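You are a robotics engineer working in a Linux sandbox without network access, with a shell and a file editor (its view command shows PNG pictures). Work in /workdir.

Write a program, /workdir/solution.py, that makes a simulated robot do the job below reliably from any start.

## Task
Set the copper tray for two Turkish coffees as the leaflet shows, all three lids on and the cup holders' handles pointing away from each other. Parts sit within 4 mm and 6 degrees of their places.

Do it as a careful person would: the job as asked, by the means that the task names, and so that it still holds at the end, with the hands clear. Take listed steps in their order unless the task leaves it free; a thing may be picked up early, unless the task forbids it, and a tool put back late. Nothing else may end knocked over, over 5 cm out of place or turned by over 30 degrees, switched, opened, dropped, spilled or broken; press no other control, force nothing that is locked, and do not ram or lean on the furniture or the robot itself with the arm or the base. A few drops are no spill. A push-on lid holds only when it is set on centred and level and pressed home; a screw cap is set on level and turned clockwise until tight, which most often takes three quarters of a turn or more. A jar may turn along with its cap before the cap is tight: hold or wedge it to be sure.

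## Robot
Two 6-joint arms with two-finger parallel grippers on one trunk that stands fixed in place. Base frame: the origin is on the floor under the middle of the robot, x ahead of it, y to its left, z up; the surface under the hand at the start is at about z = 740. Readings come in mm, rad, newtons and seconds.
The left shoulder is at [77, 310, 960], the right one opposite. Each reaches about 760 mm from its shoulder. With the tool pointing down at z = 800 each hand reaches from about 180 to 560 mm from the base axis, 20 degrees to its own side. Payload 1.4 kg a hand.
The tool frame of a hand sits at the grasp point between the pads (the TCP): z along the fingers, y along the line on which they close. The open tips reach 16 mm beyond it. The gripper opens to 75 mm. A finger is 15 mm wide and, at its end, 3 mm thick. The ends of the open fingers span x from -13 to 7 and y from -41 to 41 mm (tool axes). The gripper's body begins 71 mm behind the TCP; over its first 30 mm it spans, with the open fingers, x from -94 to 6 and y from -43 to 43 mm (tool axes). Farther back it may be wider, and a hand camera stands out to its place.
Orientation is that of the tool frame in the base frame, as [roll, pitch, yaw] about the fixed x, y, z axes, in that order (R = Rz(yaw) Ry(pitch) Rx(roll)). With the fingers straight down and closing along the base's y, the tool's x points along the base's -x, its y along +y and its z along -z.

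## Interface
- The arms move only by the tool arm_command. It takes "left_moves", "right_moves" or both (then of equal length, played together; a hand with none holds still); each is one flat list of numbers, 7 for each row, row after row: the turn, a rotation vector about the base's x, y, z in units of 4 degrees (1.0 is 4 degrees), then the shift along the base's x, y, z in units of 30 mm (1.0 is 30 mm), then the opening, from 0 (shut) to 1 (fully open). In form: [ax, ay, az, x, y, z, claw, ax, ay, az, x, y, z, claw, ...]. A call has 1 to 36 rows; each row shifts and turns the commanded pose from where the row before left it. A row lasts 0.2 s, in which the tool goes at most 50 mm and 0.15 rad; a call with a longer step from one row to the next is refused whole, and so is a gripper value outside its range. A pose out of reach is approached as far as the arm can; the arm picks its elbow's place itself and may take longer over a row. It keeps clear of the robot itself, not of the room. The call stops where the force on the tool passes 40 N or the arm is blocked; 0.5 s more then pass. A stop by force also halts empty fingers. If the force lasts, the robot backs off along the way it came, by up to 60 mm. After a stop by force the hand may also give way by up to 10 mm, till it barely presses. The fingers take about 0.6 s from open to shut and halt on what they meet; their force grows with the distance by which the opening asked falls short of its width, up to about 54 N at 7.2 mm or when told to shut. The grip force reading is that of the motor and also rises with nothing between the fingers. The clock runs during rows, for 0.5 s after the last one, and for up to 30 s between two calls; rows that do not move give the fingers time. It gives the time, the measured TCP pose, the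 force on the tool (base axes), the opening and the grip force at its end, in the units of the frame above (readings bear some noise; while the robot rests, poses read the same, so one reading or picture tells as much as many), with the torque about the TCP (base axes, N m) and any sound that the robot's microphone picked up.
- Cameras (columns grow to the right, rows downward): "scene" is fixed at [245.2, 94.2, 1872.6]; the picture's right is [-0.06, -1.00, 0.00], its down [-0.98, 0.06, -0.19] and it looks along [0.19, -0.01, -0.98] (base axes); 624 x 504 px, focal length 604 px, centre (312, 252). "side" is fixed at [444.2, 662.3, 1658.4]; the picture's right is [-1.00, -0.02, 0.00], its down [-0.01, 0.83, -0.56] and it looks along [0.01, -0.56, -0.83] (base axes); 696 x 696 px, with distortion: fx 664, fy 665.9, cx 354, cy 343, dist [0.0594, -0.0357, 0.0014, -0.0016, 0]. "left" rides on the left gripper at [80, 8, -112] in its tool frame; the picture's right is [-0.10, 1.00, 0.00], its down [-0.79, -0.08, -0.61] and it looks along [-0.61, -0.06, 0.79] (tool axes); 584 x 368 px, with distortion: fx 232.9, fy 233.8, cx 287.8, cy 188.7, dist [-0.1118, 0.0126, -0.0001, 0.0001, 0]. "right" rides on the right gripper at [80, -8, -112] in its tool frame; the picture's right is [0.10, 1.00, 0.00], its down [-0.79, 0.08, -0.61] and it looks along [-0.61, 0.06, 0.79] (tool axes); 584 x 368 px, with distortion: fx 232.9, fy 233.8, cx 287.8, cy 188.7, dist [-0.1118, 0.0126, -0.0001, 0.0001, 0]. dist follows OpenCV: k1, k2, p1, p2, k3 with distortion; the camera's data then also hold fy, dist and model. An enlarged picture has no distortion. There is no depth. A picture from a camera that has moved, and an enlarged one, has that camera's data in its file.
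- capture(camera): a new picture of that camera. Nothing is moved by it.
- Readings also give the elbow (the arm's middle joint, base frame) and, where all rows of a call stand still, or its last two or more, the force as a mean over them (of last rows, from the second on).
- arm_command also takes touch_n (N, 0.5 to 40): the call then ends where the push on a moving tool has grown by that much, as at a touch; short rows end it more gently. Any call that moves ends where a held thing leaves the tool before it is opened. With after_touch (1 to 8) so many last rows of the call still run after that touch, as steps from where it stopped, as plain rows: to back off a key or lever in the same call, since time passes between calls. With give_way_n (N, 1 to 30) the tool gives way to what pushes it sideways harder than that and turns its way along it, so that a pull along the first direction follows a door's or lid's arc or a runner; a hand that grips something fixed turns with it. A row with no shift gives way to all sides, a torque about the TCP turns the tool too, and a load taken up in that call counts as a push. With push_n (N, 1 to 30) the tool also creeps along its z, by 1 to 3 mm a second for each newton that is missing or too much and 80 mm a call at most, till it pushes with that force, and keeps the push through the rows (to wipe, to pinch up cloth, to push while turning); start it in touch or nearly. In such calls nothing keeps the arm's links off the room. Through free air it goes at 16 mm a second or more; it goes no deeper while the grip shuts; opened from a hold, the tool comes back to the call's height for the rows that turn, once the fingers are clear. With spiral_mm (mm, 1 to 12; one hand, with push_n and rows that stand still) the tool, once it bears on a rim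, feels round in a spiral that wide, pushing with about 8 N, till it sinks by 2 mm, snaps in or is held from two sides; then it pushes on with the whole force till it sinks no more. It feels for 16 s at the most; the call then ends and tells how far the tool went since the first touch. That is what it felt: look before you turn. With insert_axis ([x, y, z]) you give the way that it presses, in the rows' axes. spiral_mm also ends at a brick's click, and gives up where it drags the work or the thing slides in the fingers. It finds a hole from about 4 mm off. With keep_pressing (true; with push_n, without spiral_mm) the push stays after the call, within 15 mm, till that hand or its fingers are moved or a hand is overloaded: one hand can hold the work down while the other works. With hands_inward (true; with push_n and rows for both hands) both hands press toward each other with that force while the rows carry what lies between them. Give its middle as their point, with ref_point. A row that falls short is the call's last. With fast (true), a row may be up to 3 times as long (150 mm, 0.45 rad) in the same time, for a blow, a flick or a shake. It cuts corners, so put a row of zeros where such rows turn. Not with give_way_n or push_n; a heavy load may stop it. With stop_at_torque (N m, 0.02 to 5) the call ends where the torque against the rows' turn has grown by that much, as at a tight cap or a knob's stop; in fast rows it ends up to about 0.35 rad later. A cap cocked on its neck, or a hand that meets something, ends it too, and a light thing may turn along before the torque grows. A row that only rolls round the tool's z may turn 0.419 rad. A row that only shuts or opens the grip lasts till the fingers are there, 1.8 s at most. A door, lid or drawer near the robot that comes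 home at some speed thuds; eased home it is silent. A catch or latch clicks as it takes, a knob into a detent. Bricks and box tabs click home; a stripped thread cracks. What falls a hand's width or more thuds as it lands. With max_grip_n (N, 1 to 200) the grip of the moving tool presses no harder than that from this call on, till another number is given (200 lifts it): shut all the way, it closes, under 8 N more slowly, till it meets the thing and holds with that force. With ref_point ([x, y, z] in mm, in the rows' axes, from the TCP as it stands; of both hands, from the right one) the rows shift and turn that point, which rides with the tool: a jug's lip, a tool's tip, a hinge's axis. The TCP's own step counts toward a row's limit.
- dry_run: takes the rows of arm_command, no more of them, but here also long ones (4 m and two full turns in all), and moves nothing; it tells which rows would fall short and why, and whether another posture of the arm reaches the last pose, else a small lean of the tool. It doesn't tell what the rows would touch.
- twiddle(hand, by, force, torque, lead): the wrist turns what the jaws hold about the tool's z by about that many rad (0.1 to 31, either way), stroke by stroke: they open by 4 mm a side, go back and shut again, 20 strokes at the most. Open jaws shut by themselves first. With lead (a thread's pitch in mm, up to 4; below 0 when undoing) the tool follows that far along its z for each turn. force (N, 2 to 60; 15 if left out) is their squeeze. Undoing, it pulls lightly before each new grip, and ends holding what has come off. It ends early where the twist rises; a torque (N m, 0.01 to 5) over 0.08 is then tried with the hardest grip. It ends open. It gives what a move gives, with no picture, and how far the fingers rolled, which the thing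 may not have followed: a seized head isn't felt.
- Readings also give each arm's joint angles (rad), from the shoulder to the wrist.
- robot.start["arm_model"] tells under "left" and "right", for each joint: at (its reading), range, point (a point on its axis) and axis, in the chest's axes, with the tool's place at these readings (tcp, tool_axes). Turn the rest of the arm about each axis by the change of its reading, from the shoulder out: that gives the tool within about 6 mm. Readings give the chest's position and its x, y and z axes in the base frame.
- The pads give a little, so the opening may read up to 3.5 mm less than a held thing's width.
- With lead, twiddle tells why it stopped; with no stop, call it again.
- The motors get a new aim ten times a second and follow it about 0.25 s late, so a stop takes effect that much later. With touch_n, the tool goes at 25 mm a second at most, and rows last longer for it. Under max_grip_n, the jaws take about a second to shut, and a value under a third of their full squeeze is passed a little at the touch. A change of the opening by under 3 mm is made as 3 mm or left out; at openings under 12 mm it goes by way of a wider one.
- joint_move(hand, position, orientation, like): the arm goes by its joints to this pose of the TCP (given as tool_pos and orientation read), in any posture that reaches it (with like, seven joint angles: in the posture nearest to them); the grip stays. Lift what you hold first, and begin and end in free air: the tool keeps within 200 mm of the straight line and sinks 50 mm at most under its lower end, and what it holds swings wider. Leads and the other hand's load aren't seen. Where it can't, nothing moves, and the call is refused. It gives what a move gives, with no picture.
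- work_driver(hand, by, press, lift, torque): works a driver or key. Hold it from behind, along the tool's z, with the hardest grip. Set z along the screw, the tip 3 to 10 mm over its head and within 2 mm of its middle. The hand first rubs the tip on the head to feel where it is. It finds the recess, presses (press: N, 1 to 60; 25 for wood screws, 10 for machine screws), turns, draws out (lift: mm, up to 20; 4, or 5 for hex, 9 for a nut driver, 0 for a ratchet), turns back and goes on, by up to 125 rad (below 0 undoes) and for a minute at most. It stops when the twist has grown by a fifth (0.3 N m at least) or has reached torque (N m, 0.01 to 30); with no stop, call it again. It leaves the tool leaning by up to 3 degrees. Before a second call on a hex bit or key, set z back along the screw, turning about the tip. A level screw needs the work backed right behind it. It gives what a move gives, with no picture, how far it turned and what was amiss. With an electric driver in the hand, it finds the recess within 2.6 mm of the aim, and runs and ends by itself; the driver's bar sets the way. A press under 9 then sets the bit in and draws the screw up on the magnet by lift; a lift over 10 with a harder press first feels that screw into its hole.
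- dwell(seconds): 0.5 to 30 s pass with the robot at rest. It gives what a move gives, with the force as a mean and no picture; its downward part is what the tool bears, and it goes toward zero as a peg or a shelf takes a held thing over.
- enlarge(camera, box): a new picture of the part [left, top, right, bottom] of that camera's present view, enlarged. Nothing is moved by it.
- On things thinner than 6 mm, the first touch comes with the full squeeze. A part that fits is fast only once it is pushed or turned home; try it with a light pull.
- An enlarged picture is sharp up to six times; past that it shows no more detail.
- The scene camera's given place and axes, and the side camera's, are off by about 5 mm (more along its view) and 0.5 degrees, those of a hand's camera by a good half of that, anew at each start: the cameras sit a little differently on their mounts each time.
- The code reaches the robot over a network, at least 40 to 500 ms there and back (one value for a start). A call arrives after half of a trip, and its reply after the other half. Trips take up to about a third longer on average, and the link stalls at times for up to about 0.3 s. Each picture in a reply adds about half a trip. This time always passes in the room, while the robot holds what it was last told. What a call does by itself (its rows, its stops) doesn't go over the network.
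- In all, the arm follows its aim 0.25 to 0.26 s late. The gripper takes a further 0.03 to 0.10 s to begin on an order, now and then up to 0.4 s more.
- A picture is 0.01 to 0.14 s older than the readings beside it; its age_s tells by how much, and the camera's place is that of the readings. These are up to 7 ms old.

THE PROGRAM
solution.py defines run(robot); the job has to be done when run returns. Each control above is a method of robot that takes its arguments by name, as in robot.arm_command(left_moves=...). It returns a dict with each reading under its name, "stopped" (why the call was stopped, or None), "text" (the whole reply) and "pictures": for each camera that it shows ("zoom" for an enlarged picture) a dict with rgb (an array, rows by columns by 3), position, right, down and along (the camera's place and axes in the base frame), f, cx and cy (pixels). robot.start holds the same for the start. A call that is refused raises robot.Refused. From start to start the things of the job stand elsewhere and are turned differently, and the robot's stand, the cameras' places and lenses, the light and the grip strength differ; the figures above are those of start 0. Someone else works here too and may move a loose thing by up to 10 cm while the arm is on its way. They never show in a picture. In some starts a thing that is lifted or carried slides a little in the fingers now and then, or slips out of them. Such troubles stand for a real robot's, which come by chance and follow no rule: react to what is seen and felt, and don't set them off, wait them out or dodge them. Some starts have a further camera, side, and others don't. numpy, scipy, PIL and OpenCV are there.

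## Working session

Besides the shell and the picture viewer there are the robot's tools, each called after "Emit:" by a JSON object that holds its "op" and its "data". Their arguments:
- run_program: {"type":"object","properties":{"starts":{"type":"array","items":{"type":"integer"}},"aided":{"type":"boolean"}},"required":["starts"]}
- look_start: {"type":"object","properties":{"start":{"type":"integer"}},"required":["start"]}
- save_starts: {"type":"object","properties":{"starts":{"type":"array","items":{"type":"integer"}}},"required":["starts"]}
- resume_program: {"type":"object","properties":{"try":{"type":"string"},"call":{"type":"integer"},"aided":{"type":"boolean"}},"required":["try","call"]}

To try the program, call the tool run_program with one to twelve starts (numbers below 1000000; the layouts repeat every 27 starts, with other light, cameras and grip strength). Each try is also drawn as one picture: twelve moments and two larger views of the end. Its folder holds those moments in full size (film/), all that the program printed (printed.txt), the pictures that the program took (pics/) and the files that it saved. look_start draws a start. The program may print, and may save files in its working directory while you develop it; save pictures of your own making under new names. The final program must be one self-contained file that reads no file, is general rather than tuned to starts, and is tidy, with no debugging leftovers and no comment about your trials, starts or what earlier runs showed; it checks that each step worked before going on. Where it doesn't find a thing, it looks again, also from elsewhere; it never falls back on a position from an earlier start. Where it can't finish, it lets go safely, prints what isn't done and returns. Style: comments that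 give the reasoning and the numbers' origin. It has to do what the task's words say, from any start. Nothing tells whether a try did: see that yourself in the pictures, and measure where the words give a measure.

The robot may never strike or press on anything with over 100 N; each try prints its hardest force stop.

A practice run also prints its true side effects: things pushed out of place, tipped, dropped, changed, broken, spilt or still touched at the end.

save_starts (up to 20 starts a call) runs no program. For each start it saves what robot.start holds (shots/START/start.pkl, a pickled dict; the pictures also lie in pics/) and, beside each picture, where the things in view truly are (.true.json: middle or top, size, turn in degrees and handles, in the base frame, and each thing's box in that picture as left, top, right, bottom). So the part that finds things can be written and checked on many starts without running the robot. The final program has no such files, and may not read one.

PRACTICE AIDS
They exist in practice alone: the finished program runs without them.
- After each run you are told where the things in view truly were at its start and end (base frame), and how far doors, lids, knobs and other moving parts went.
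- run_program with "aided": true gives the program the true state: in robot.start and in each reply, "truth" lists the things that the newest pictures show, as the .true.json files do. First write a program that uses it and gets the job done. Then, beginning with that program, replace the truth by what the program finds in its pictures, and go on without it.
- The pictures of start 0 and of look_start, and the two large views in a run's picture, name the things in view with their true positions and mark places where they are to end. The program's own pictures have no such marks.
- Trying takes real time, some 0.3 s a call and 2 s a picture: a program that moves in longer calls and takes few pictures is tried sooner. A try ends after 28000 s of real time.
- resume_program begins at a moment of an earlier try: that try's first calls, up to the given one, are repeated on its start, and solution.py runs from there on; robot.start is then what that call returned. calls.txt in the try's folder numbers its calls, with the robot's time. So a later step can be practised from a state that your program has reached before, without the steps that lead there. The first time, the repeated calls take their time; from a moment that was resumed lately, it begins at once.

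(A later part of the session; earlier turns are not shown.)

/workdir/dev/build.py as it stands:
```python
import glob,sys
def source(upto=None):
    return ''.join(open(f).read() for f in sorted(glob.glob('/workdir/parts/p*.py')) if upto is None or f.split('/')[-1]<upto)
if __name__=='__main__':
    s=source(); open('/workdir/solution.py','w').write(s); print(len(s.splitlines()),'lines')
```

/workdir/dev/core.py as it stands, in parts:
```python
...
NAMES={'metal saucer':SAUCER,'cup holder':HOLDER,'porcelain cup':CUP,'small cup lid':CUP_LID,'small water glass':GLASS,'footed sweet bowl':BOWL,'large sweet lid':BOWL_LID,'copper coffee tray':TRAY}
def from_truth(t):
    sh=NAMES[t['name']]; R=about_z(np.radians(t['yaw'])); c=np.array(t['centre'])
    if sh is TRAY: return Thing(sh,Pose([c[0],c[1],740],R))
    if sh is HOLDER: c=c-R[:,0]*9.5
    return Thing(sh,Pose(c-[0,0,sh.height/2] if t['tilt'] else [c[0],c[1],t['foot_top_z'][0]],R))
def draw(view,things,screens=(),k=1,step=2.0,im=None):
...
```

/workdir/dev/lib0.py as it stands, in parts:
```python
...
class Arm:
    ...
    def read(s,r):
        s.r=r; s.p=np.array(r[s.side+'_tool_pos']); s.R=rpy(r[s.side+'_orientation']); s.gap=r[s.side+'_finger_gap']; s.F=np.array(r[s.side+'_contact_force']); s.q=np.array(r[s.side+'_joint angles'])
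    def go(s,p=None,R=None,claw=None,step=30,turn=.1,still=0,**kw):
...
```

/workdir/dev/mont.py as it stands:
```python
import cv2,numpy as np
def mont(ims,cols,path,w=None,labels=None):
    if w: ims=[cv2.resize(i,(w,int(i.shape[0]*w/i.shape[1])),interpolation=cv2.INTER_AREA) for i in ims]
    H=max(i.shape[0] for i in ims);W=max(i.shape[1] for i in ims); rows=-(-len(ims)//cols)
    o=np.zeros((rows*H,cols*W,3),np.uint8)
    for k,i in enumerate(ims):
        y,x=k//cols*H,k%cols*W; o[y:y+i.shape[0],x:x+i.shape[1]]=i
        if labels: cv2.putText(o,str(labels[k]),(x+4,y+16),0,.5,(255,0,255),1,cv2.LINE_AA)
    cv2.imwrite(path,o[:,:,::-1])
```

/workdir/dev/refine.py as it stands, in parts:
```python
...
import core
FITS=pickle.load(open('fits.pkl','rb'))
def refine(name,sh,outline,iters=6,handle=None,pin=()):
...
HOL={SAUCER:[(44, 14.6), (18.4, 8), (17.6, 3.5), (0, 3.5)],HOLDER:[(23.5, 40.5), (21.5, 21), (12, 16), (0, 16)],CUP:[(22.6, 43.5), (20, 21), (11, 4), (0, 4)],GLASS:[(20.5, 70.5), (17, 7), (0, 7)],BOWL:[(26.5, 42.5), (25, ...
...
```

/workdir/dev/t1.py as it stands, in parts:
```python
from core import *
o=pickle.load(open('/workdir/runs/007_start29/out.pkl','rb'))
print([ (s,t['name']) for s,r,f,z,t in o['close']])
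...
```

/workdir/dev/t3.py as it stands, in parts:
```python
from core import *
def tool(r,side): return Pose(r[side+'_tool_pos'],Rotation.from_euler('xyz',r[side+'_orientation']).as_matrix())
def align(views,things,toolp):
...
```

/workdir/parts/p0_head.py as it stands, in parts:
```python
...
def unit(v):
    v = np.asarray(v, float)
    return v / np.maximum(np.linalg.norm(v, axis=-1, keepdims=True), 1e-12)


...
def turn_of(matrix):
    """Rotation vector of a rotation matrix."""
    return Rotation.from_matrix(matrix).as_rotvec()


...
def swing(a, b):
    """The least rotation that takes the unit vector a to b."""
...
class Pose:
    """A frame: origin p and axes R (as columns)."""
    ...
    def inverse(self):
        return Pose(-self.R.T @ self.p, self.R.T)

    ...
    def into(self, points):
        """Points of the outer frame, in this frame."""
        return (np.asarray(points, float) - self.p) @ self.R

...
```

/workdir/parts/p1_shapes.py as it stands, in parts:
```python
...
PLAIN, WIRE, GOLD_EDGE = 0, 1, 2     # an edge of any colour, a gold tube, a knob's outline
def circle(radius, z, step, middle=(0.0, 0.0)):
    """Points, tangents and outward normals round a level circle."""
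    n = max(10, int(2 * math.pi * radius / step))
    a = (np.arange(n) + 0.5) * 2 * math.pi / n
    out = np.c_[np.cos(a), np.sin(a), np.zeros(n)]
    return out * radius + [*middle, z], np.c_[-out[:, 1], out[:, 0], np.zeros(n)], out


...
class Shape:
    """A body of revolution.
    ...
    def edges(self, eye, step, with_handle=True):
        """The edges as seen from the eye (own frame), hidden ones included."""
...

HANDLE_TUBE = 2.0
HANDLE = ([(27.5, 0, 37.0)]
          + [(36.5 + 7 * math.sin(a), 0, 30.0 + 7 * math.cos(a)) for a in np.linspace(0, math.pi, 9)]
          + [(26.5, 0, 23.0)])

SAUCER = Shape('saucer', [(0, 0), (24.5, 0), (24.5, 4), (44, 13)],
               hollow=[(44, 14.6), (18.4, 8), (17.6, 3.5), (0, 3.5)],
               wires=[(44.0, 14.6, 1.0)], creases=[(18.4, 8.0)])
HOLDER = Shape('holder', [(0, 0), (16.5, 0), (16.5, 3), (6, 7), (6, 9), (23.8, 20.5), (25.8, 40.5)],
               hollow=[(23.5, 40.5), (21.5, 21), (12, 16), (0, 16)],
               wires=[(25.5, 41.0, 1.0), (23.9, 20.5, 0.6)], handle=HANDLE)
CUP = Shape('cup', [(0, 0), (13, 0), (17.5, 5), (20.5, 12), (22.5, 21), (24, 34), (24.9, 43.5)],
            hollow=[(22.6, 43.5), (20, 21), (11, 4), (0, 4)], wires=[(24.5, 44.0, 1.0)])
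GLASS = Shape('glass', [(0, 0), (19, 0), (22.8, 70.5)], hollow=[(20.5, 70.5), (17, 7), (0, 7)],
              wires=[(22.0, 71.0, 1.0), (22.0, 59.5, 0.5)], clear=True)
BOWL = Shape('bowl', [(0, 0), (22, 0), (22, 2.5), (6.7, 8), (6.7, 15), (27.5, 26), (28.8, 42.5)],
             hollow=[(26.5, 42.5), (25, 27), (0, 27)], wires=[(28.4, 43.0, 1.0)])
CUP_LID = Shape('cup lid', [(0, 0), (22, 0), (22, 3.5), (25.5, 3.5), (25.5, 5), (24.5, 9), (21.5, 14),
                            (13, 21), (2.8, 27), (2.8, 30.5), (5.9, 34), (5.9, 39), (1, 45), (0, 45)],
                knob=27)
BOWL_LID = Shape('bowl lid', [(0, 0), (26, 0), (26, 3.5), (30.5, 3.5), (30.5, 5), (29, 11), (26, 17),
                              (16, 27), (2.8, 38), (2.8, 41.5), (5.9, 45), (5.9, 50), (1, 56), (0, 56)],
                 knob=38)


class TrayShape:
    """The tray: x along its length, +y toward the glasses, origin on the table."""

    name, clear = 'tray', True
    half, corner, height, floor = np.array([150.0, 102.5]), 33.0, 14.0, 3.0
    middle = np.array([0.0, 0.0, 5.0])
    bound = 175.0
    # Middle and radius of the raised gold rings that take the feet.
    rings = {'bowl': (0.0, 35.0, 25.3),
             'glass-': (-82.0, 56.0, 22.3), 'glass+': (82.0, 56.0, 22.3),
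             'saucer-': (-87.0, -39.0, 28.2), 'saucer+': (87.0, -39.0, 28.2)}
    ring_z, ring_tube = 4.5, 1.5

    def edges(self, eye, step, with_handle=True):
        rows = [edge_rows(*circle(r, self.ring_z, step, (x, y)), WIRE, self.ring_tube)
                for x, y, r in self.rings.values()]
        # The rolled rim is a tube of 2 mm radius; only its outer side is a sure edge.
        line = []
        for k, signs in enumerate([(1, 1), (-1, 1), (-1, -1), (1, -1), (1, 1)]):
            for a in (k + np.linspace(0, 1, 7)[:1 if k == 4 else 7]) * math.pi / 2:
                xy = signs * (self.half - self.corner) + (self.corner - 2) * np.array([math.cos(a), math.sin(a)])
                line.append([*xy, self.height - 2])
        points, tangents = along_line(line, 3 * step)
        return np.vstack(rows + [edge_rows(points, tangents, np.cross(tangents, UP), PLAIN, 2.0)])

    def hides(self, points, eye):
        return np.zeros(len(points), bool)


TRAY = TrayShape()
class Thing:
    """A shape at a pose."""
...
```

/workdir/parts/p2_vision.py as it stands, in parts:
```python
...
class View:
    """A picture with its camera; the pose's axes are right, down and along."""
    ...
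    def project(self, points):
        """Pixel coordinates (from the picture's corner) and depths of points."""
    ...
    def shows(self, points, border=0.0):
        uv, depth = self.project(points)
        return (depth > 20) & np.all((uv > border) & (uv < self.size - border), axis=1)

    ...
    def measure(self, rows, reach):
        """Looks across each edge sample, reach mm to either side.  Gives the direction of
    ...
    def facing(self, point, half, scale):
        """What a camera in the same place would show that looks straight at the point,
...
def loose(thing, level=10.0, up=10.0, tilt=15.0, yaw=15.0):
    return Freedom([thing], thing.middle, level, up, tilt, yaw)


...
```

View /workdir/pics/a.png

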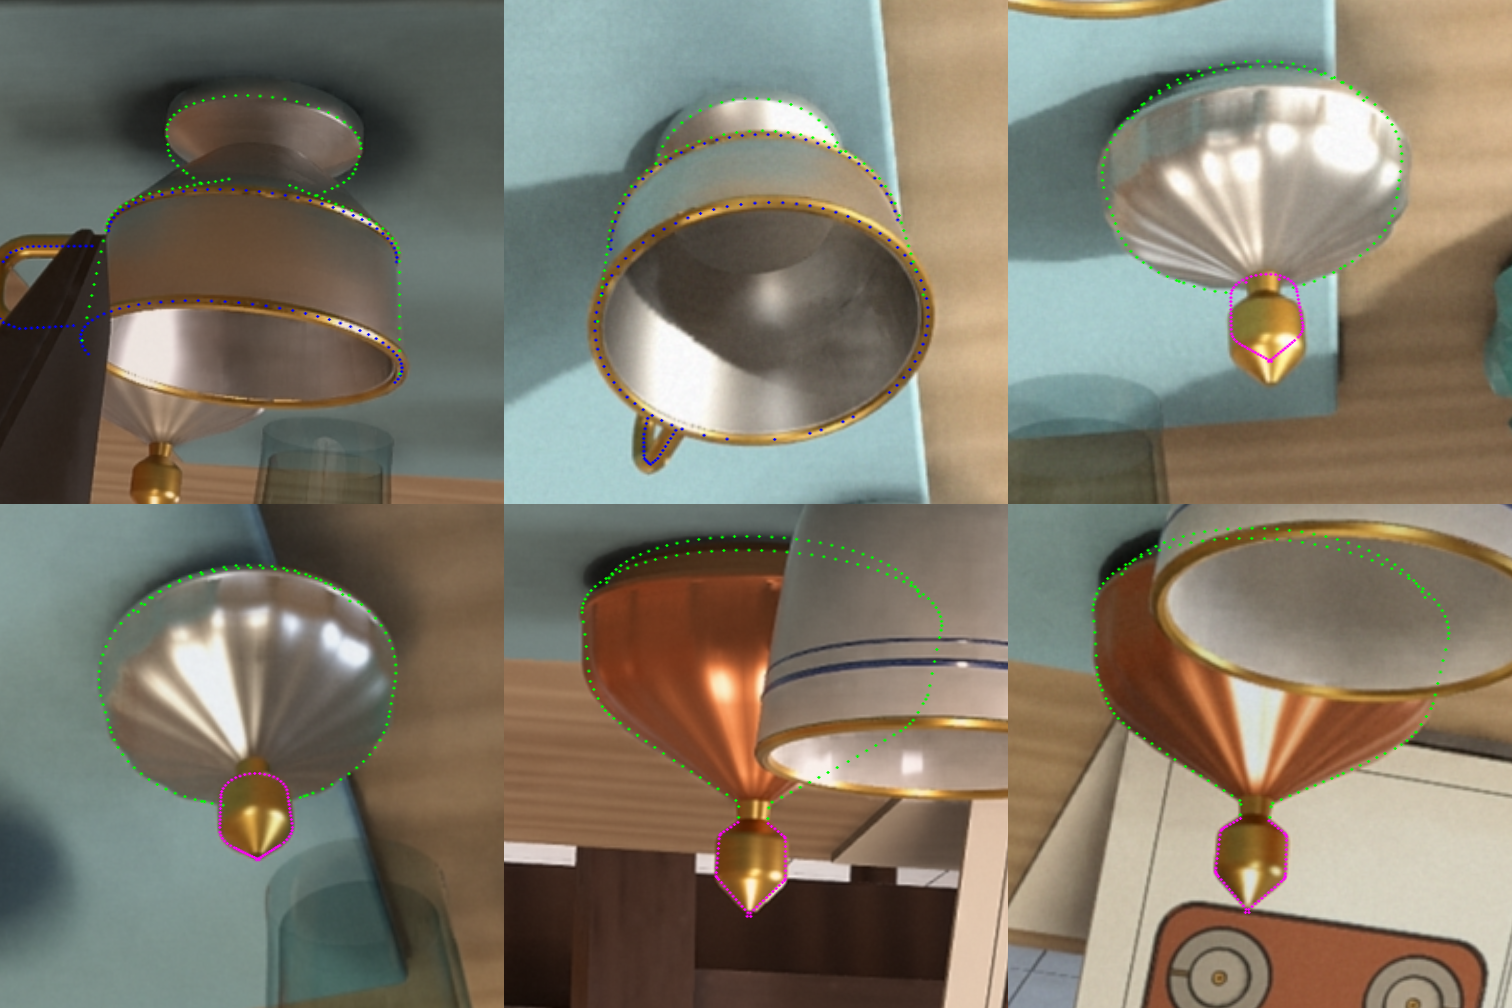

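```bash
cd /workdir && python - <<'EOF'
import re
s=open('parts/p1_shapes.py').read()
a=s.index('HANDLE_TUBE = 2.0'); b=s.index('class TrayShape')
s=s[:a]+'''HANDLE_TUBE = 2.0
HANDLE = [(x, 0, z) for x, z in [(27.8, 37.7), (37.5, 38.8), (40.6, 37.8), (43.0, 34.7),
                                 (43.2, 29.1), (41.0, 25.4), (37.8, 24.1), (26.8, 23.4)]]


def with_knob(dome, top):
    """A lid's outline: both domes carry the same knob, 19.5 mm high on its neck."""
    return dome + [(2.5, top - 19.5), (2.5, top - 15.7), (5.6, top - 13.2), (5.75, top - 6.6), (0, top)]


SAUCER = Shape('saucer', [(0, 0), (25, 0), (24.5, 4.5), (44.4, 13)],
               hollow=[(44.4, 14.5), (19, 7.7), (18, 3.5), (0, 3.5)],
               wires=[(44.6, 14.5, 1.0)], creases=[(18.95, 7.7)])
HOLDER = Shape('holder', [(0, 0), (16.9, 0), (16.9, 3), (7, 9), (7, 11), (24.2, 22), (25.9, 41)],
               hollow=[(24.2, 41), (22, 22.5), (14, 17), (0, 17)],
               wires=[(26.1, 41.5, 1.0), (24.1, 22.5, 0.6)], creases=[(16.9, 3.0)], handle=HANDLE)
CUP = Shape('cup', [(0, 0), (12.9, 0), (18, 5.7), (20.6, 11.5), (22.3, 19.5), (23.9, 34), (25.1, 44)],
            hollow=[(22.6, 44), (20, 21), (11, 4), (0, 4)], wires=[(24.3, 44.5, 1.0)])
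GLASS = Shape('glass', [(0, 0), (18.6, 0), (22.7, 71)], hollow=[(20.5, 71), (17, 7), (0, 7)],
              wires=[(21.8, 72.0, 1.0), (22.2, 60.4, 0.5)], clear=True)
BOWL = Shape('bowl', [(0, 0), (21.6, 0), (22, 2.5), (6.8, 8.4), (7, 16.4), (27.7, 26.9), (29.4, 43)],
             hollow=[(27, 43), (25, 28), (0, 28)], wires=[(28.85, 43.8, 1.0)])
CUP_LID = Shape('cup lid', with_knob([(0, 0), (22, 0), (22, 4), (25.6, 4), (25.6, 5.5), (24, 12.8),
                                      (21.3, 15.3), (11, 21)], 45), knob=25)
BOWL_LID = Shape('bowl lid', with_knob([(0, 0), (26.6, 0), (26.6, 4), (30.4, 4), (30.4, 5.5), (28.6, 15.6),
                                        (27, 18.8), (16.5, 26.9)], 56), knob=36)


'''+s[b:]
open('parts/p1_shapes.py','w').write(s)
EOF
cd dev && python t5.py | cut -c1-170 | grep -v tray && cat > t6.py <<'EOF'
from refine import *
ims=[]
HOL[HOLDER]=[(24.2, 41), (22, 22.5), (14, 17), (0, 17)]
ims+=refine('cup holder',HOLDER,HOLDER.outline,pin=(5,))
ims+=refine('small cup lid',CUP_LID,CUP_LID.outline,pin=(5,7,25),iters=4)
ims+=refine('large sweet lid',BOWL_LID,BOWL_LID.outline,pin=(5,7,25),iters=4)
ims=[]
for k,d,z,t,p,R,s,g in FITS:
    if k=='hand' and t['name'] in('small cup lid',): th=Thing(NAMES[t['name']],Pose(p,R)); ims.append(draw(View(z).facing(th.middle,36,5),[th]))
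mont(ims[:15],5,'/workdir/pics/a.png')
EOF
python t6.py
```

```text
metal saucer scene [0.92 0.94 0.76 0.94 0.78 0.78 0.93 0.81 0.73 0.93 0.94 0.87 0.87 0.66 0.94 0.94 0.82 0.79 0.9  0.7 ]
metal saucer hand [0.79 0.79 0.83 0.7  0.86 0.86 0.82 0.82 0.84 0.75 0.67 0.77 0.72]
cup holder scene [0.67 0.78 0.7  0.68 0.83 0.62 0.67 0.75 0.72 0.82 0.67 0.76 0.74 0.76 0.74 0.75 0.62 0.77 0.73]
cup holder hand [0.72 0.83 0.69 0.77 0.87 0.69 0.74 0.68 0.53]
porcelain cup scene [0.89 0.93 0.9  0.92 0.9  0.92 0.88 0.9  0.83 0.85 0.9  0.92 0.92 0.89 0.74 0.9  0.87 0.88 0.76 0.91 0.75]
porcelain cup hand [0.88 0.84 0.9  0.84 0.86 0.83 0.86 0.88 0.81 0.8  0.84 0.79 0.78 0.63]
small cup lid scene [0.75 0.8  0.77 0.73 0.81 0.72 0.75 0.8  0.77 0.75 0.72 0.81 0.77 0.74 0.74 0.76 0.73 0.77 0.72 0.72 0.72]
small cup lid hand [0.8  0.82 0.82 0.81 0.82 0.86 0.84 0.86 0.8  0.83 0.78 0.8  0.46 0.36]
small water glass scene [0.74 0.76 0.74 0.8  0.8  0.7  0.67 0.73 0.58 0.78 0.75 0.72 0.68 0.76 0.67 0.72 0.77 0.71 0.78]
small water glass hand [0.75 0.7  0.73 0.69 0.66 0.73 0.71 0.68 0.74 0.69 0.62 0.6  0.69 0.69]
footed sweet bowl scene [0.77 0.76 0.86 0.74 0.76 0.84 0.8  0.68 0.78 0.84 0.74]
footed sweet bowl hand [0.84 0.75 0.49 0.68 0.76 0.57 0.73]
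large sweet lid scene [0.83 0.78 0.82 0.84 0.81 0.85 0.82 0.82 0.81]
large sweet lid hand [0.69 0.77 0.76 0.85 0.71 0.78 0.6 ]
cup holder score 0.687
 outline [(0.0, -0.0), (16.5, -0.0), (17.0, 3.0), (8.0, 10.3), (6.4, 14.0), (24.4, 22.5), (25.7, 41.0)]
 sd [0.0, 0.0, 0.1, 0.0, 0.1, 0.0, 0.8, 0.8, 0.6, 0.5, 0.1, 0.2, 0.2, 1.5]
 wires [[25.98, 41.84, 1.0], [24.04, 23.0, 0.6]] creases [[16.85, 3.57]] [0.07 0.18 0.07 0.16 0.06 0.16]
 handle [[27.8, 38.0], [37.4, 39.1], [40.3, 38.1], [42.7, 35.2], [43.1, 29.4], [40.9, 25.5], [37.9, 24.4], [26.8, 23.7]]
small cup lid score 0.797
 outline [(-0.0, 0.0), (22.6, 0.0), (22.0, 4.0), (25.3, 4.0), (25.9, 5.3), (24.2, 12.9), (21.8, 15.3), (11.0, 21.0), (2.7, 25.5), (2.9, 29.2), (5.5, 31.5), (5.8, 38.5), (-0.0, 45.0)]
 sd [0.0, 0.0, 0.2, 0.0, 1.5, 0.0, 0.1, 0.0, 0.1, 0.2, 0.1, 0.3, 0.8, 0.7, 1.5, 1.5, 0.1, 1.5, 0.2, 0.3, 0.0, 0.1, 0.0, 0.1, 0.0, 0.0]
 wires [] creases [] []
large sweet lid score 0.805
 outline [(0.0, -0.0), (26.9, 0.0), (26.6, 4.0), (29.2, 4.0), (30.5, 5.1), (28.7, 16.2), (27.2, 19.3), (16.9, 27.1), (2.7, 36.6), (2.1, 40.1), (5.4, 42.8), (5.7, 49.7), (-0.0, 56.0)]
 sd [0.0, 0.0, 0.2, 0.0, 1.5, 0.0, 0.6, 0.0, 0.1, 0.2, 0.1, 0.4, 0.2, 0.4, 1.1, 0.8, 0.1, 0.2, 0.1, 0.2, 0.0, 0.1, 0.0, 0.2, 0.0, 0.0]
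 wires [] creases [] []
```

View /workdir/pics/a.png

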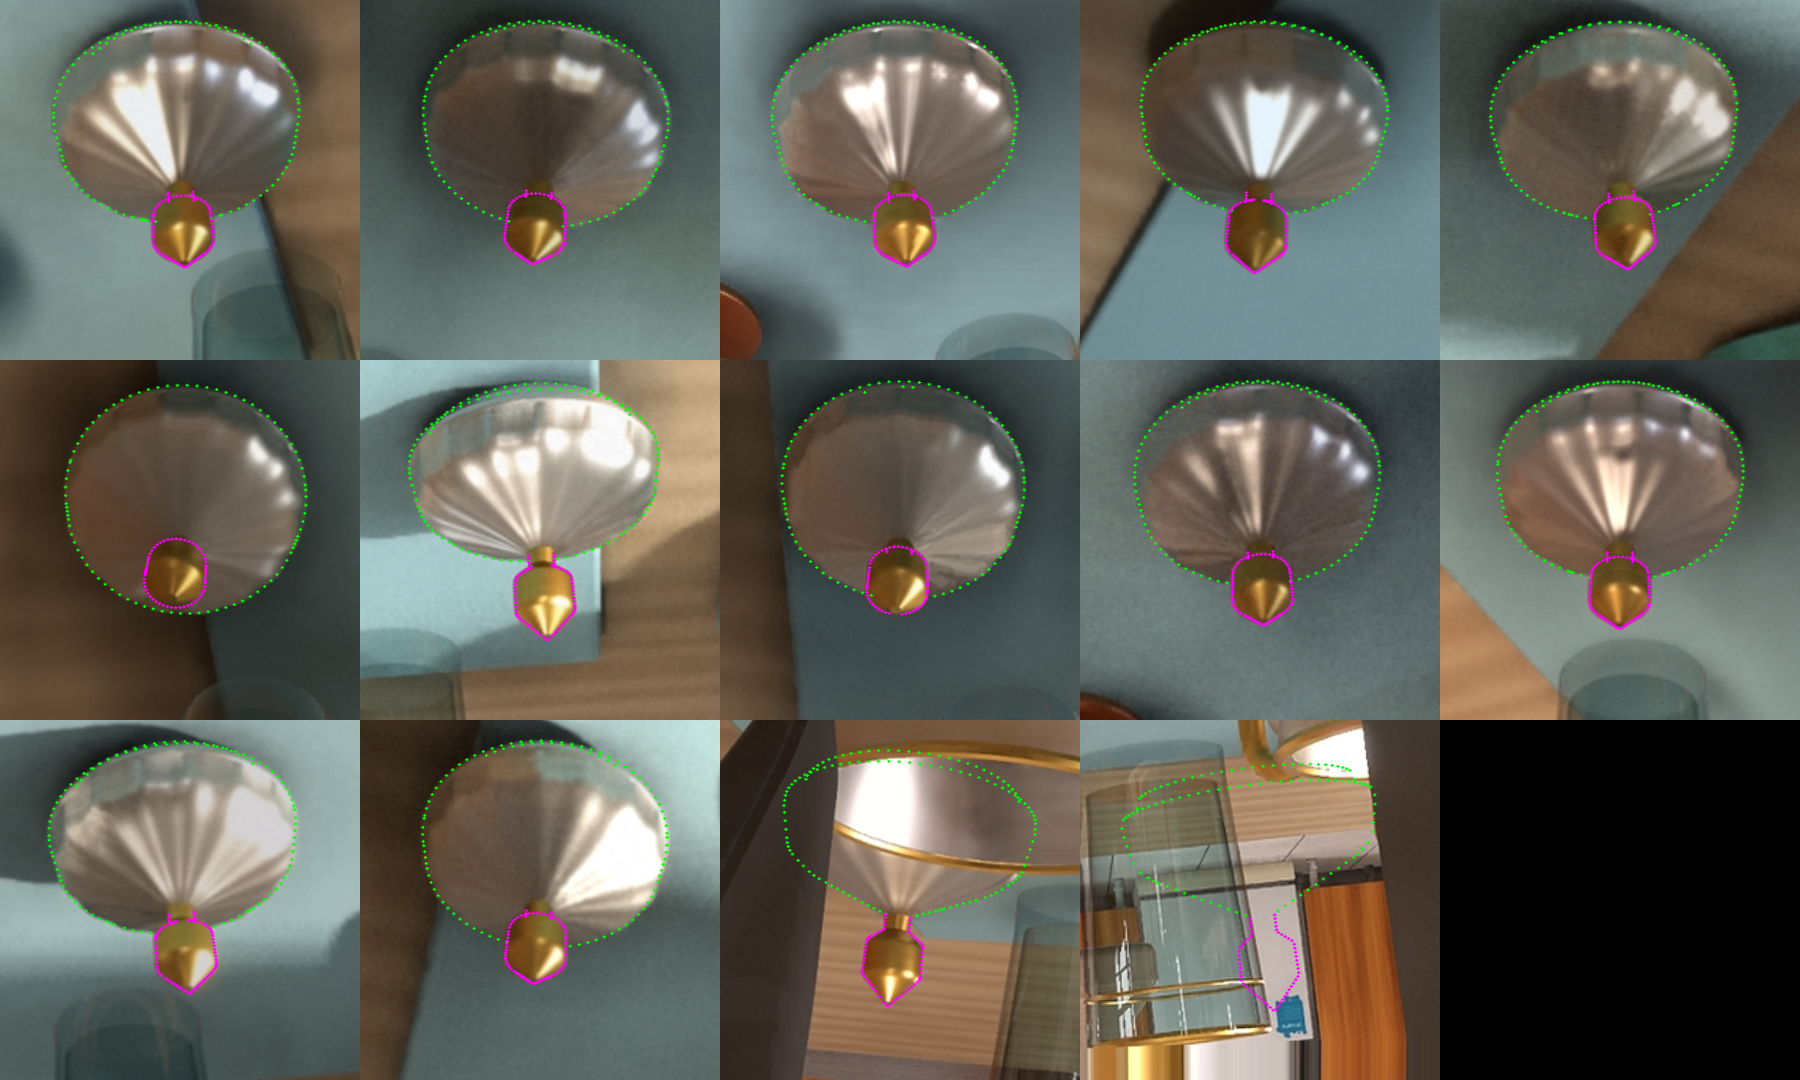

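```bash
cd /workdir && python - <<'EOF'
s=open('parts/p1_shapes.py').read()
s=s.replace("[(27.8, 37.7), (37.5, 38.8), (40.6, 37.8), (43.0, 34.7),","[(27.8, 38.0), (37.4, 39.1), (40.3, 38.1), (42.7, 35.2),").replace("(43.2, 29.1), (41.0, 25.4), (37.8, 24.1), (26.8, 23.4)]]","(43.1, 29.4), (40.9, 25.5), (37.9, 24.4), (26.8, 23.7)]]")
s=s.replace("[(0, 0), (16.9, 0), (16.9, 3), (7, 9), (7, 11), (24.2, 22), (25.9, 41)]","[(0, 0), (16.6, 0), (16.9, 3.5), (7.5, 10), (7, 13.5), (24.3, 22.5), (25.7, 41)]")
s=s.replace("wires=[(26.1, 41.5, 1.0), (24.1, 22.5, 0.6)], creases=[(16.9, 3.0)]","wires=[(26.0, 41.85, 1.0), (24.05, 23.0, 0.6)], creases=[(16.85, 3.55)]")
s=s.replace("[(0, 0), (22, 0), (22, 4), (25.6, 4), (25.6, 5.5), (24, 12.8),","[(0, 0), (22.4, 0), (22.4, 4), (25.4, 4), (25.8, 5.3), (24.2, 12.9),").replace("(21.3, 15.3), (11, 21)], 45)","(21.8, 15.3), (11, 21)], 45)")
s=s.replace("[(0, 0), (26.6, 0), (26.6, 4), (30.4, 4), (30.4, 5.5), (28.6, 15.6),","[(0, 0), (26.8, 0), (26.8, 4), (30.1, 4), (30.5, 5.2), (28.7, 16.2),").replace("(27, 18.8), (16.5, 26.9)], 56)","(27.2, 19.3), (16.9, 27.1)], 56)")
open('parts/p1_shapes.py','w').write(s)
EOF
cd dev && cat > t7.py <<'EOF'
from core import *
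FITS=pickle.load(open('fits.pkl','rb'))
data=[(k,View(z),Thing(TRAY,Pose(p,R)),from_truth(t).pose) for k,d,z,t,p,R,s,g in FITS if 'tray' in t['name'] and s>0.45]
def setp(x):
    TRAY.rings={'bowl':(0,x[0],x[1]),'glass-':(-x[2],x[3],x[4]),'glass+':(x[2],x[3],x[4]),'saucer-':(-x[5],x[6],x[7]),'saucer+':(x[5],x[6],x[7])}
    TRAY.half=np.array(x[8:10]); TRAY.corner=x[10]; TRAY.ring_z=x[11]
x=np.array([35,25.3,82,56,22.3,87,-39,28.2,150,102.5,33,4.5]); N=len(x)
for it in range(6):
    A=np.zeros((N,N)); b=np.zeros(N); sc=[]
    for kind,v,th,p0 in data:
        setp(x); fit([v],[th],[loose(th,10,8,.7 if kind=='scene' else 3,4)],[3,2,1.2],step=2); sc.append((th.score,th.gold))
        rows=th.edges(v.pose.p,2); ok=v.shows(rows[:,:3],5); rows=rows[ok]; reach=3 if it<3 else 1.5
        side,off,st,px=v.measure(rows,reach)
        k=np.argmax(st*np.exp(-.5*(off/(reach*.7))**2),1); off=off[np.arange(len(k)),k]; st=st[np.arange(len(k)),k]
        noise=np.hypot(.6*px,np.where(rows[:,9]==PLAIN,.3,.1)); w=st**2/noise**2/(1+(off/(noise*(4 if it<3 else 1.5)))**2)/4
        P=th.pose.into(rows[:,:3]); s=side@th.pose.R; n=rows[:,6:9]@th.pose.R; J=np.zeros((len(rows),N)); sr=(s*n).sum(1); sg=np.sign(P[:,0])
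        for i in range(len(rows)):
            if rows[i,9]==WIRE:
                J[i,11]=s[i,2]
                if abs(P[i,0])<40: J[i,0:2]=s[i,1],sr[i]
                else: o=2 if P[i,1]>10 else 5; J[i,o:o+3]=s[i,0]*sg[i],s[i,1],sr[i]
            else:
                J[i,8]=s[i,0]*sg[i]; J[i,9]=s[i,1]*np.sign(P[i,1]); J[i,10]=sr[i]*(1-abs(n[i,0])-abs(n[i,1]))
        K=np.c_[side,np.cross(rows[:,:3]-th.middle,side)]
        spread=np.r_[30,30,30,np.radians([.6,.6,30] if kind=='scene' else [3,3,30])]
        H=K.T@(K*w[:,None])+np.diag(spread**-2.); h=K.T@(w*off); h[3:]+=turn_of(swing(th.pose.axis,UP))/spread[3:]**2
        u=np.r_[unit(th.middle-v.pose.p),0,0,0]; sd=8 if kind=='scene' else 10; H+=np.outer(u,u)/sd**2; h+=u*(u[:3]@(p0.p-th.pose.p))/sd**2
        B=J.T@(K*w[:,None]); Hi=np.linalg.inv(H); A+=J.T@(J*w[:,None])-B@Hi@B.T; b+=J.T@(w*off)-B@Hi@h
    x+=np.linalg.solve(A+np.eye(N)*.01,b); print(x,np.mean(sc,0))
print(np.sqrt(np.diag(np.linalg.inv(A))))
setp(x)
mont([draw(v,[th],k=1.5) for k,v,th,_ in data if k=='hand'][:4],2,'/workdir/pics/a.png')
o=pickle.load(open('/workdir/runs/007_start29/out.pkl','rb'))
mont([cv2.resize(e[3][0]['rgb'],None,fx=1.5,fy=1.5) for e in o['fingers'] if e[0]=='left']+[cv2.resize(o['fingers'][2][2]['rgb'],None,fx=1.5,fy=1.5)],2,'/workdir/pics/b.png')
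EOF
python t7.py
```

```text
[ 35.07  25.16  81.9   56.95  22.16  87.64 -38.84  28.15 149.98 102.19  33.72   5.08] [0.62 0.6 ]
[ 35.22  25.14  81.91  57.24  22.15  87.81 -38.69  28.14 149.99 102.04  34.27   5.2 ] [0.69 0.66]
[ 35.4   25.16  81.97  57.47  22.17  87.88 -38.55  28.16 150.   101.91  34.31   5.04] [0.7  0.67]
[ 35.42  25.15  81.98  57.47  22.15  87.89 -38.55  28.16 150.02 101.92  34.37   5.07] [0.7  0.67]
[ 35.45  25.15  82.    57.5   22.15  87.91 -38.53  28.17 150.07 101.95  34.46   5.07] [0.7  0.67]
[ 35.49  25.15  82.01  57.54  22.16  87.92 -38.5   28.17 150.08 101.97  34.49   5.04] [0.7  0.67]
[0.1  0.06 0.18 0.13 0.05 0.19 0.1  0.06 0.32 0.21 0.25 0.08]
```

View /workdir/pics/a.png

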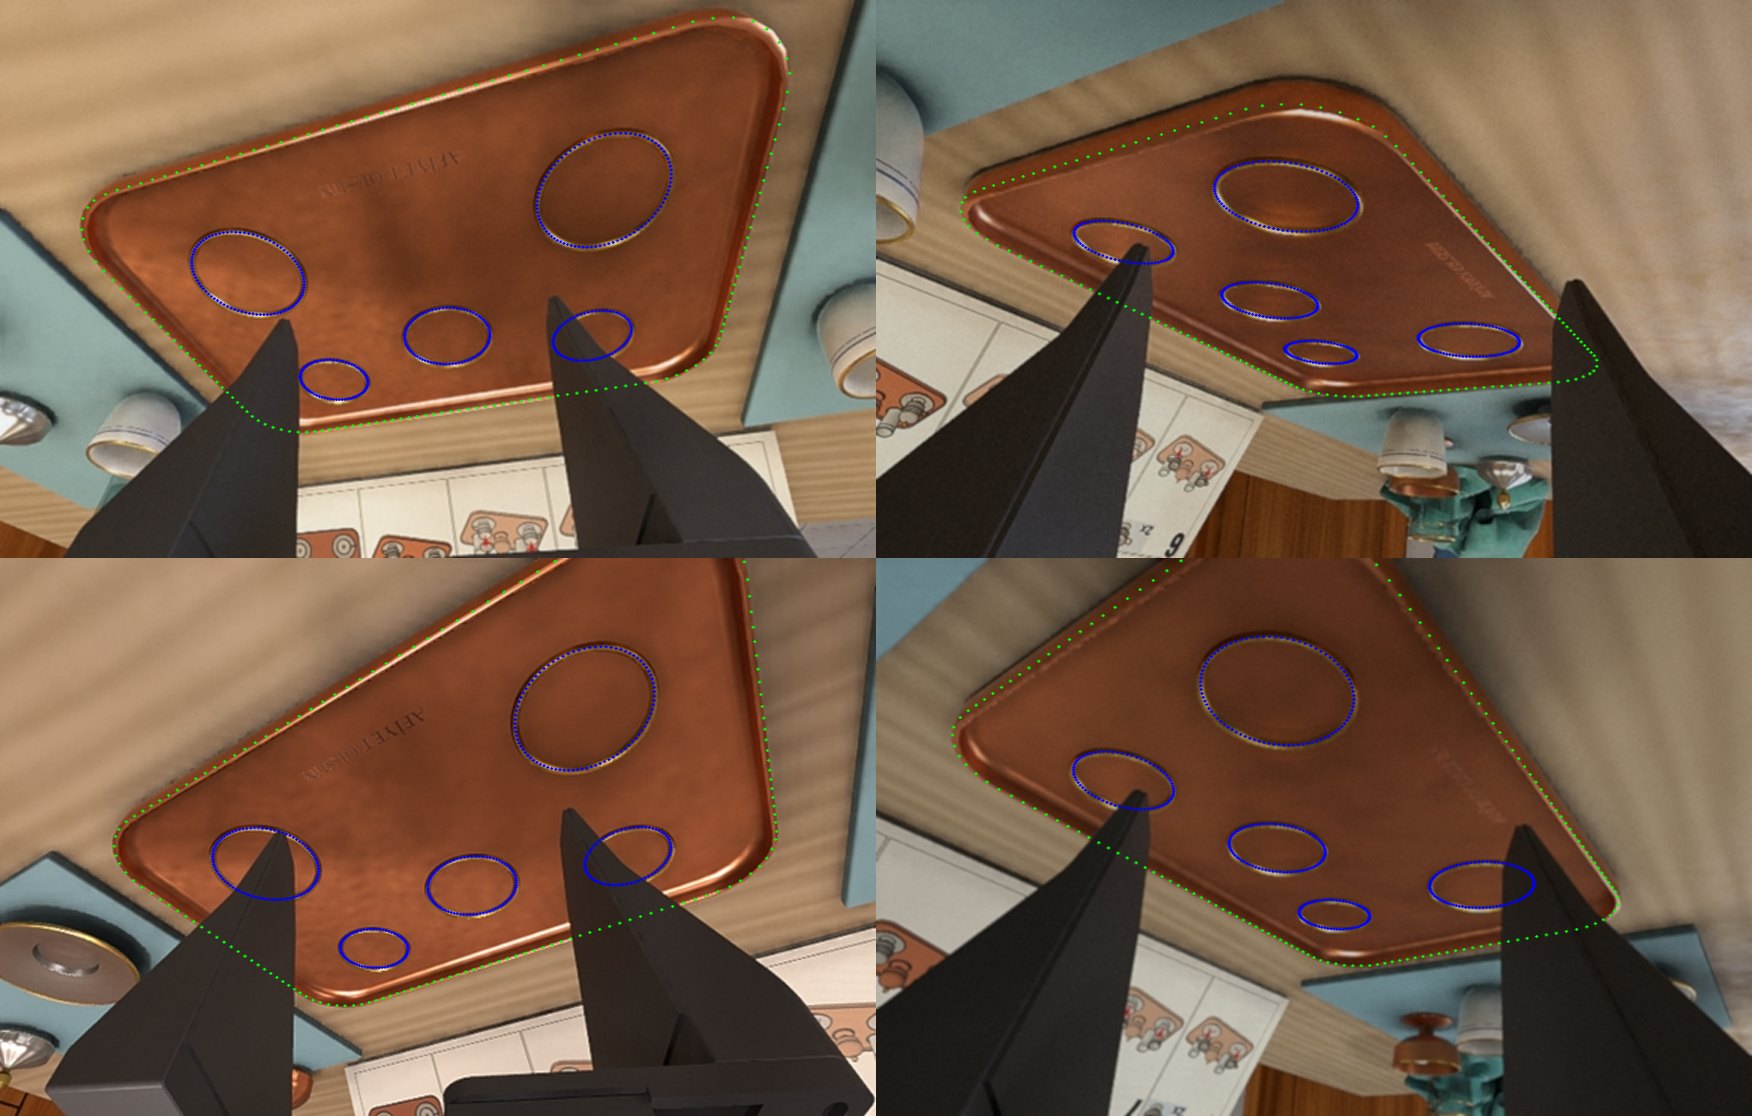

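View /workdir/pics/b.png

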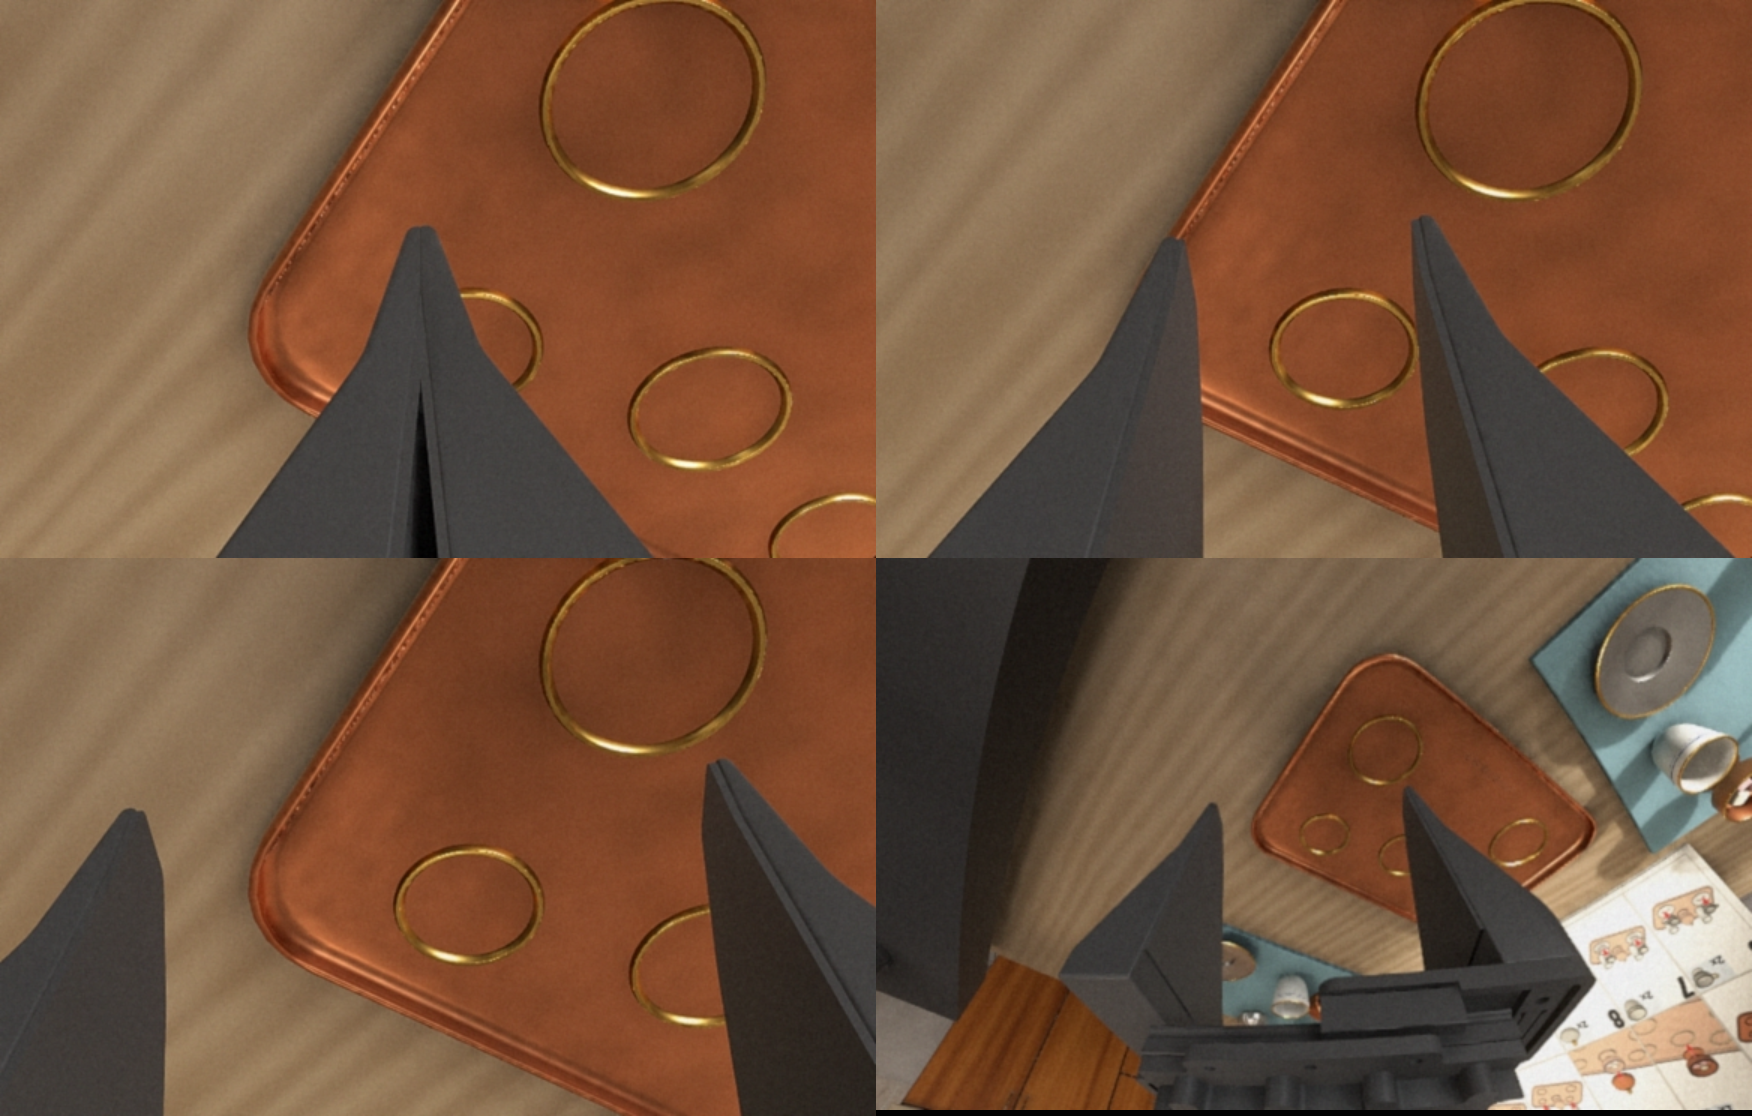

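```bash
cd /workdir/dev && cat > t8.py <<'EOF'
from core import *
def tool(r,side): return Pose(r[side+'_tool_pos'],Rotation.from_euler('xyz',r[side+'_orientation']).as_matrix())
def rays(v,uv):
    xy=(uv-v.centre)/v.f
    if v.dist is not None: xy=cv2.undistortPoints(xy.reshape(-1,1,2).astype(np.float64),np.eye(3),np.array(v.dist)).reshape(-1,2)
    return np.c_[xy,np.ones(len(xy))]@v.pose.R.T
im=np.full((900,1800,3),255,np.uint8)
for k in range(-100,50,10):
    cv2.line(im,(int(700+k*7),0),(int(700+k*7),900),(220,220,220)); cv2.putText(im,str(k),(int(700+k*7),12),0,.4,(0,0,0))
    cv2.line(im,(0,int(200-k*7)),(1800,int(200-k*7)),(220,220,220)); cv2.putText(im,str(k),(0,int(200-k*7)),0,.4,(0,0,0))
    cv2.line(im,(int(1100-k*7),0),(int(1100-k*7),900),(220,220,220)); cv2.putText(im,str(-k),(int(1100-k*7),26),0,.4,(0,0,0))
rng=np.random.default_rng(0)
for d in sorted(glob.glob('/workdir/runs/007_start*')):
    o=pickle.load(open(d+'/out.pkl','rb'))
    for side,r,full,zs in o['fingers']:
        T=tool(r,side); g=r[side+'_finger_gap']
        if g<70: continue
        col=rng.integers(0,220,3).tolist()
        v=View(full); v.pose=T.inverse()*v.pose
        print(d[-2:],side,g,v.pose.p)
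        m=(v.data[...,1]+v.data[...,2]<.3)&(v.data[...,0]<4.8); m=cv2.morphologyEx(m.astype(np.uint8),cv2.MORPH_OPEN,np.ones((3,3)))
        for sg in(-1,1):
            seed=v.project(np.array([0,sg*(g/2+2),-15.]))[0][0].astype(int); n,lab=cv2.connectedComponents(m); mm=lab==lab[seed[1],seed[0]]
            if not m[seed[1],seed[0]]: continue
            c=max(cv2.findContours(mm.astype(np.uint8),cv2.RETR_EXTERNAL,cv2.CHAIN_APPROX_NONE)[0],key=len)[:,0]+.5
            R=rays(v,c); P=v.pose.p+R*((sg*g/2-v.pose.p[1])/R[:,1])[:,None]
            for x,_,z in P:
                if -100<x<8: cv2.circle(im,(int(700+x*7),int(200-z*7)),1,col,-1)
            P=v.pose.p+R*((5-v.pose.p[0])/R[:,0])[:,None]
            for _,y,z in P:
                if -1<sg*y-g/2<60: cv2.circle(im,(int(1100+(sg*y-g/2)*7),int(200-z*7)),1,col,-1)
cv2.imwrite('/workdir/pics/a.png',im)
EOF
python t8.py
```

```text
10 left 74.8 [  80.05    7.22 -111.89]
10 right 75.0 [  80.57   -7.57 -112.52]
16 left 74.7 [  79.97    7.53 -111.57]
16 right 74.7 [  80.44   -7.87 -112.59]
22 left 74.7 [  80.21    8.14 -111.87]
22 right 75.0 [  79.88   -7.48 -112.81]
29 left 74.5 [  79.55    8.3  -111.91]
29 right 74.5 [  80.13   -8.37 -112.65]
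34 left 74.6 [  79.66    7.33 -111.73]
34 right 74.9 [  80.73   -7.75 -112.68]
45 left 74.4 [  80.48    7.34 -111.59]
45 right 74.6 [  80.02   -7.37 -112.3 ]
```

View /workdir/pics/a.png

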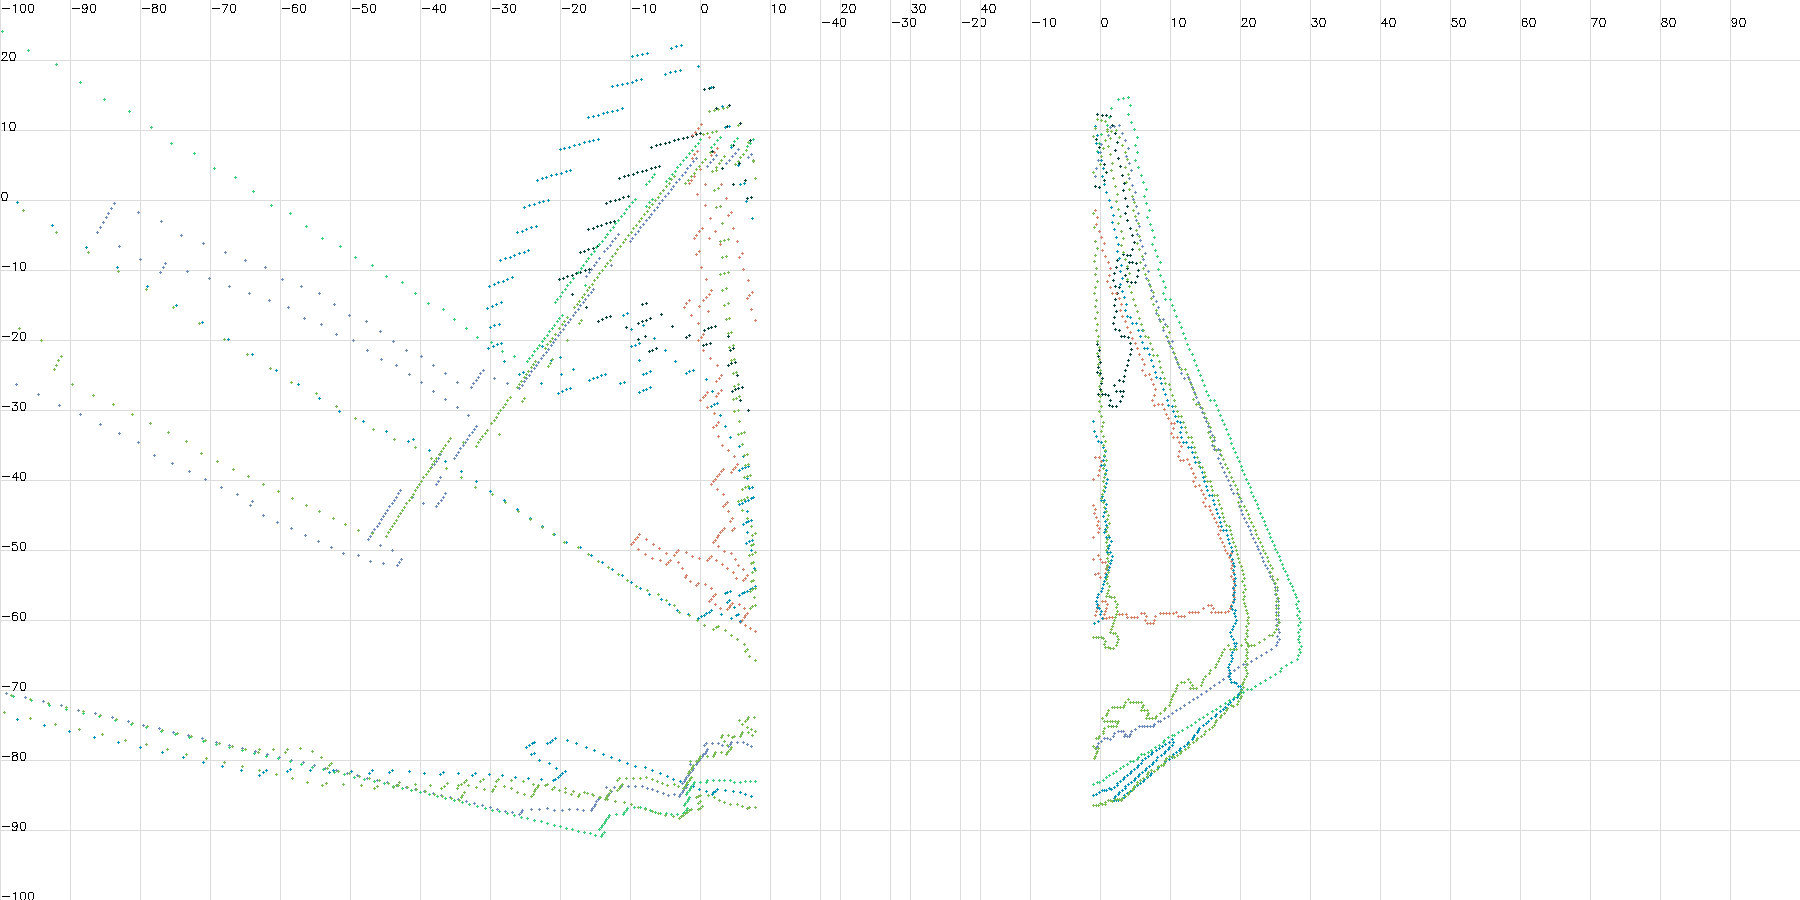

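```bash
cd /workdir/dev && cat > t1.py <<'EOF'
from core import *
o=pickle.load(open('/workdir/runs/007_start29/out.pkl','rb'))
ims=[]
for side,r,full,zs in o['fingers']:
    if side=='left' and r['left_finger_gap']>10:
        for z in zs[1:]: ims.append(((z['rgb']/255.)**.6*255).astype(np.uint8))
for r,full,z1,z2 in o['grip']: ims.append(((z2['rgb']/255.)**.6*255).astype(np.uint8))
mont([cv2.resize(i,None,fx=1.4,fy=1.4) for i in ims],2,'/workdir/pics/a.png')
EOF
python t1.py
```

```text
(no output)
```

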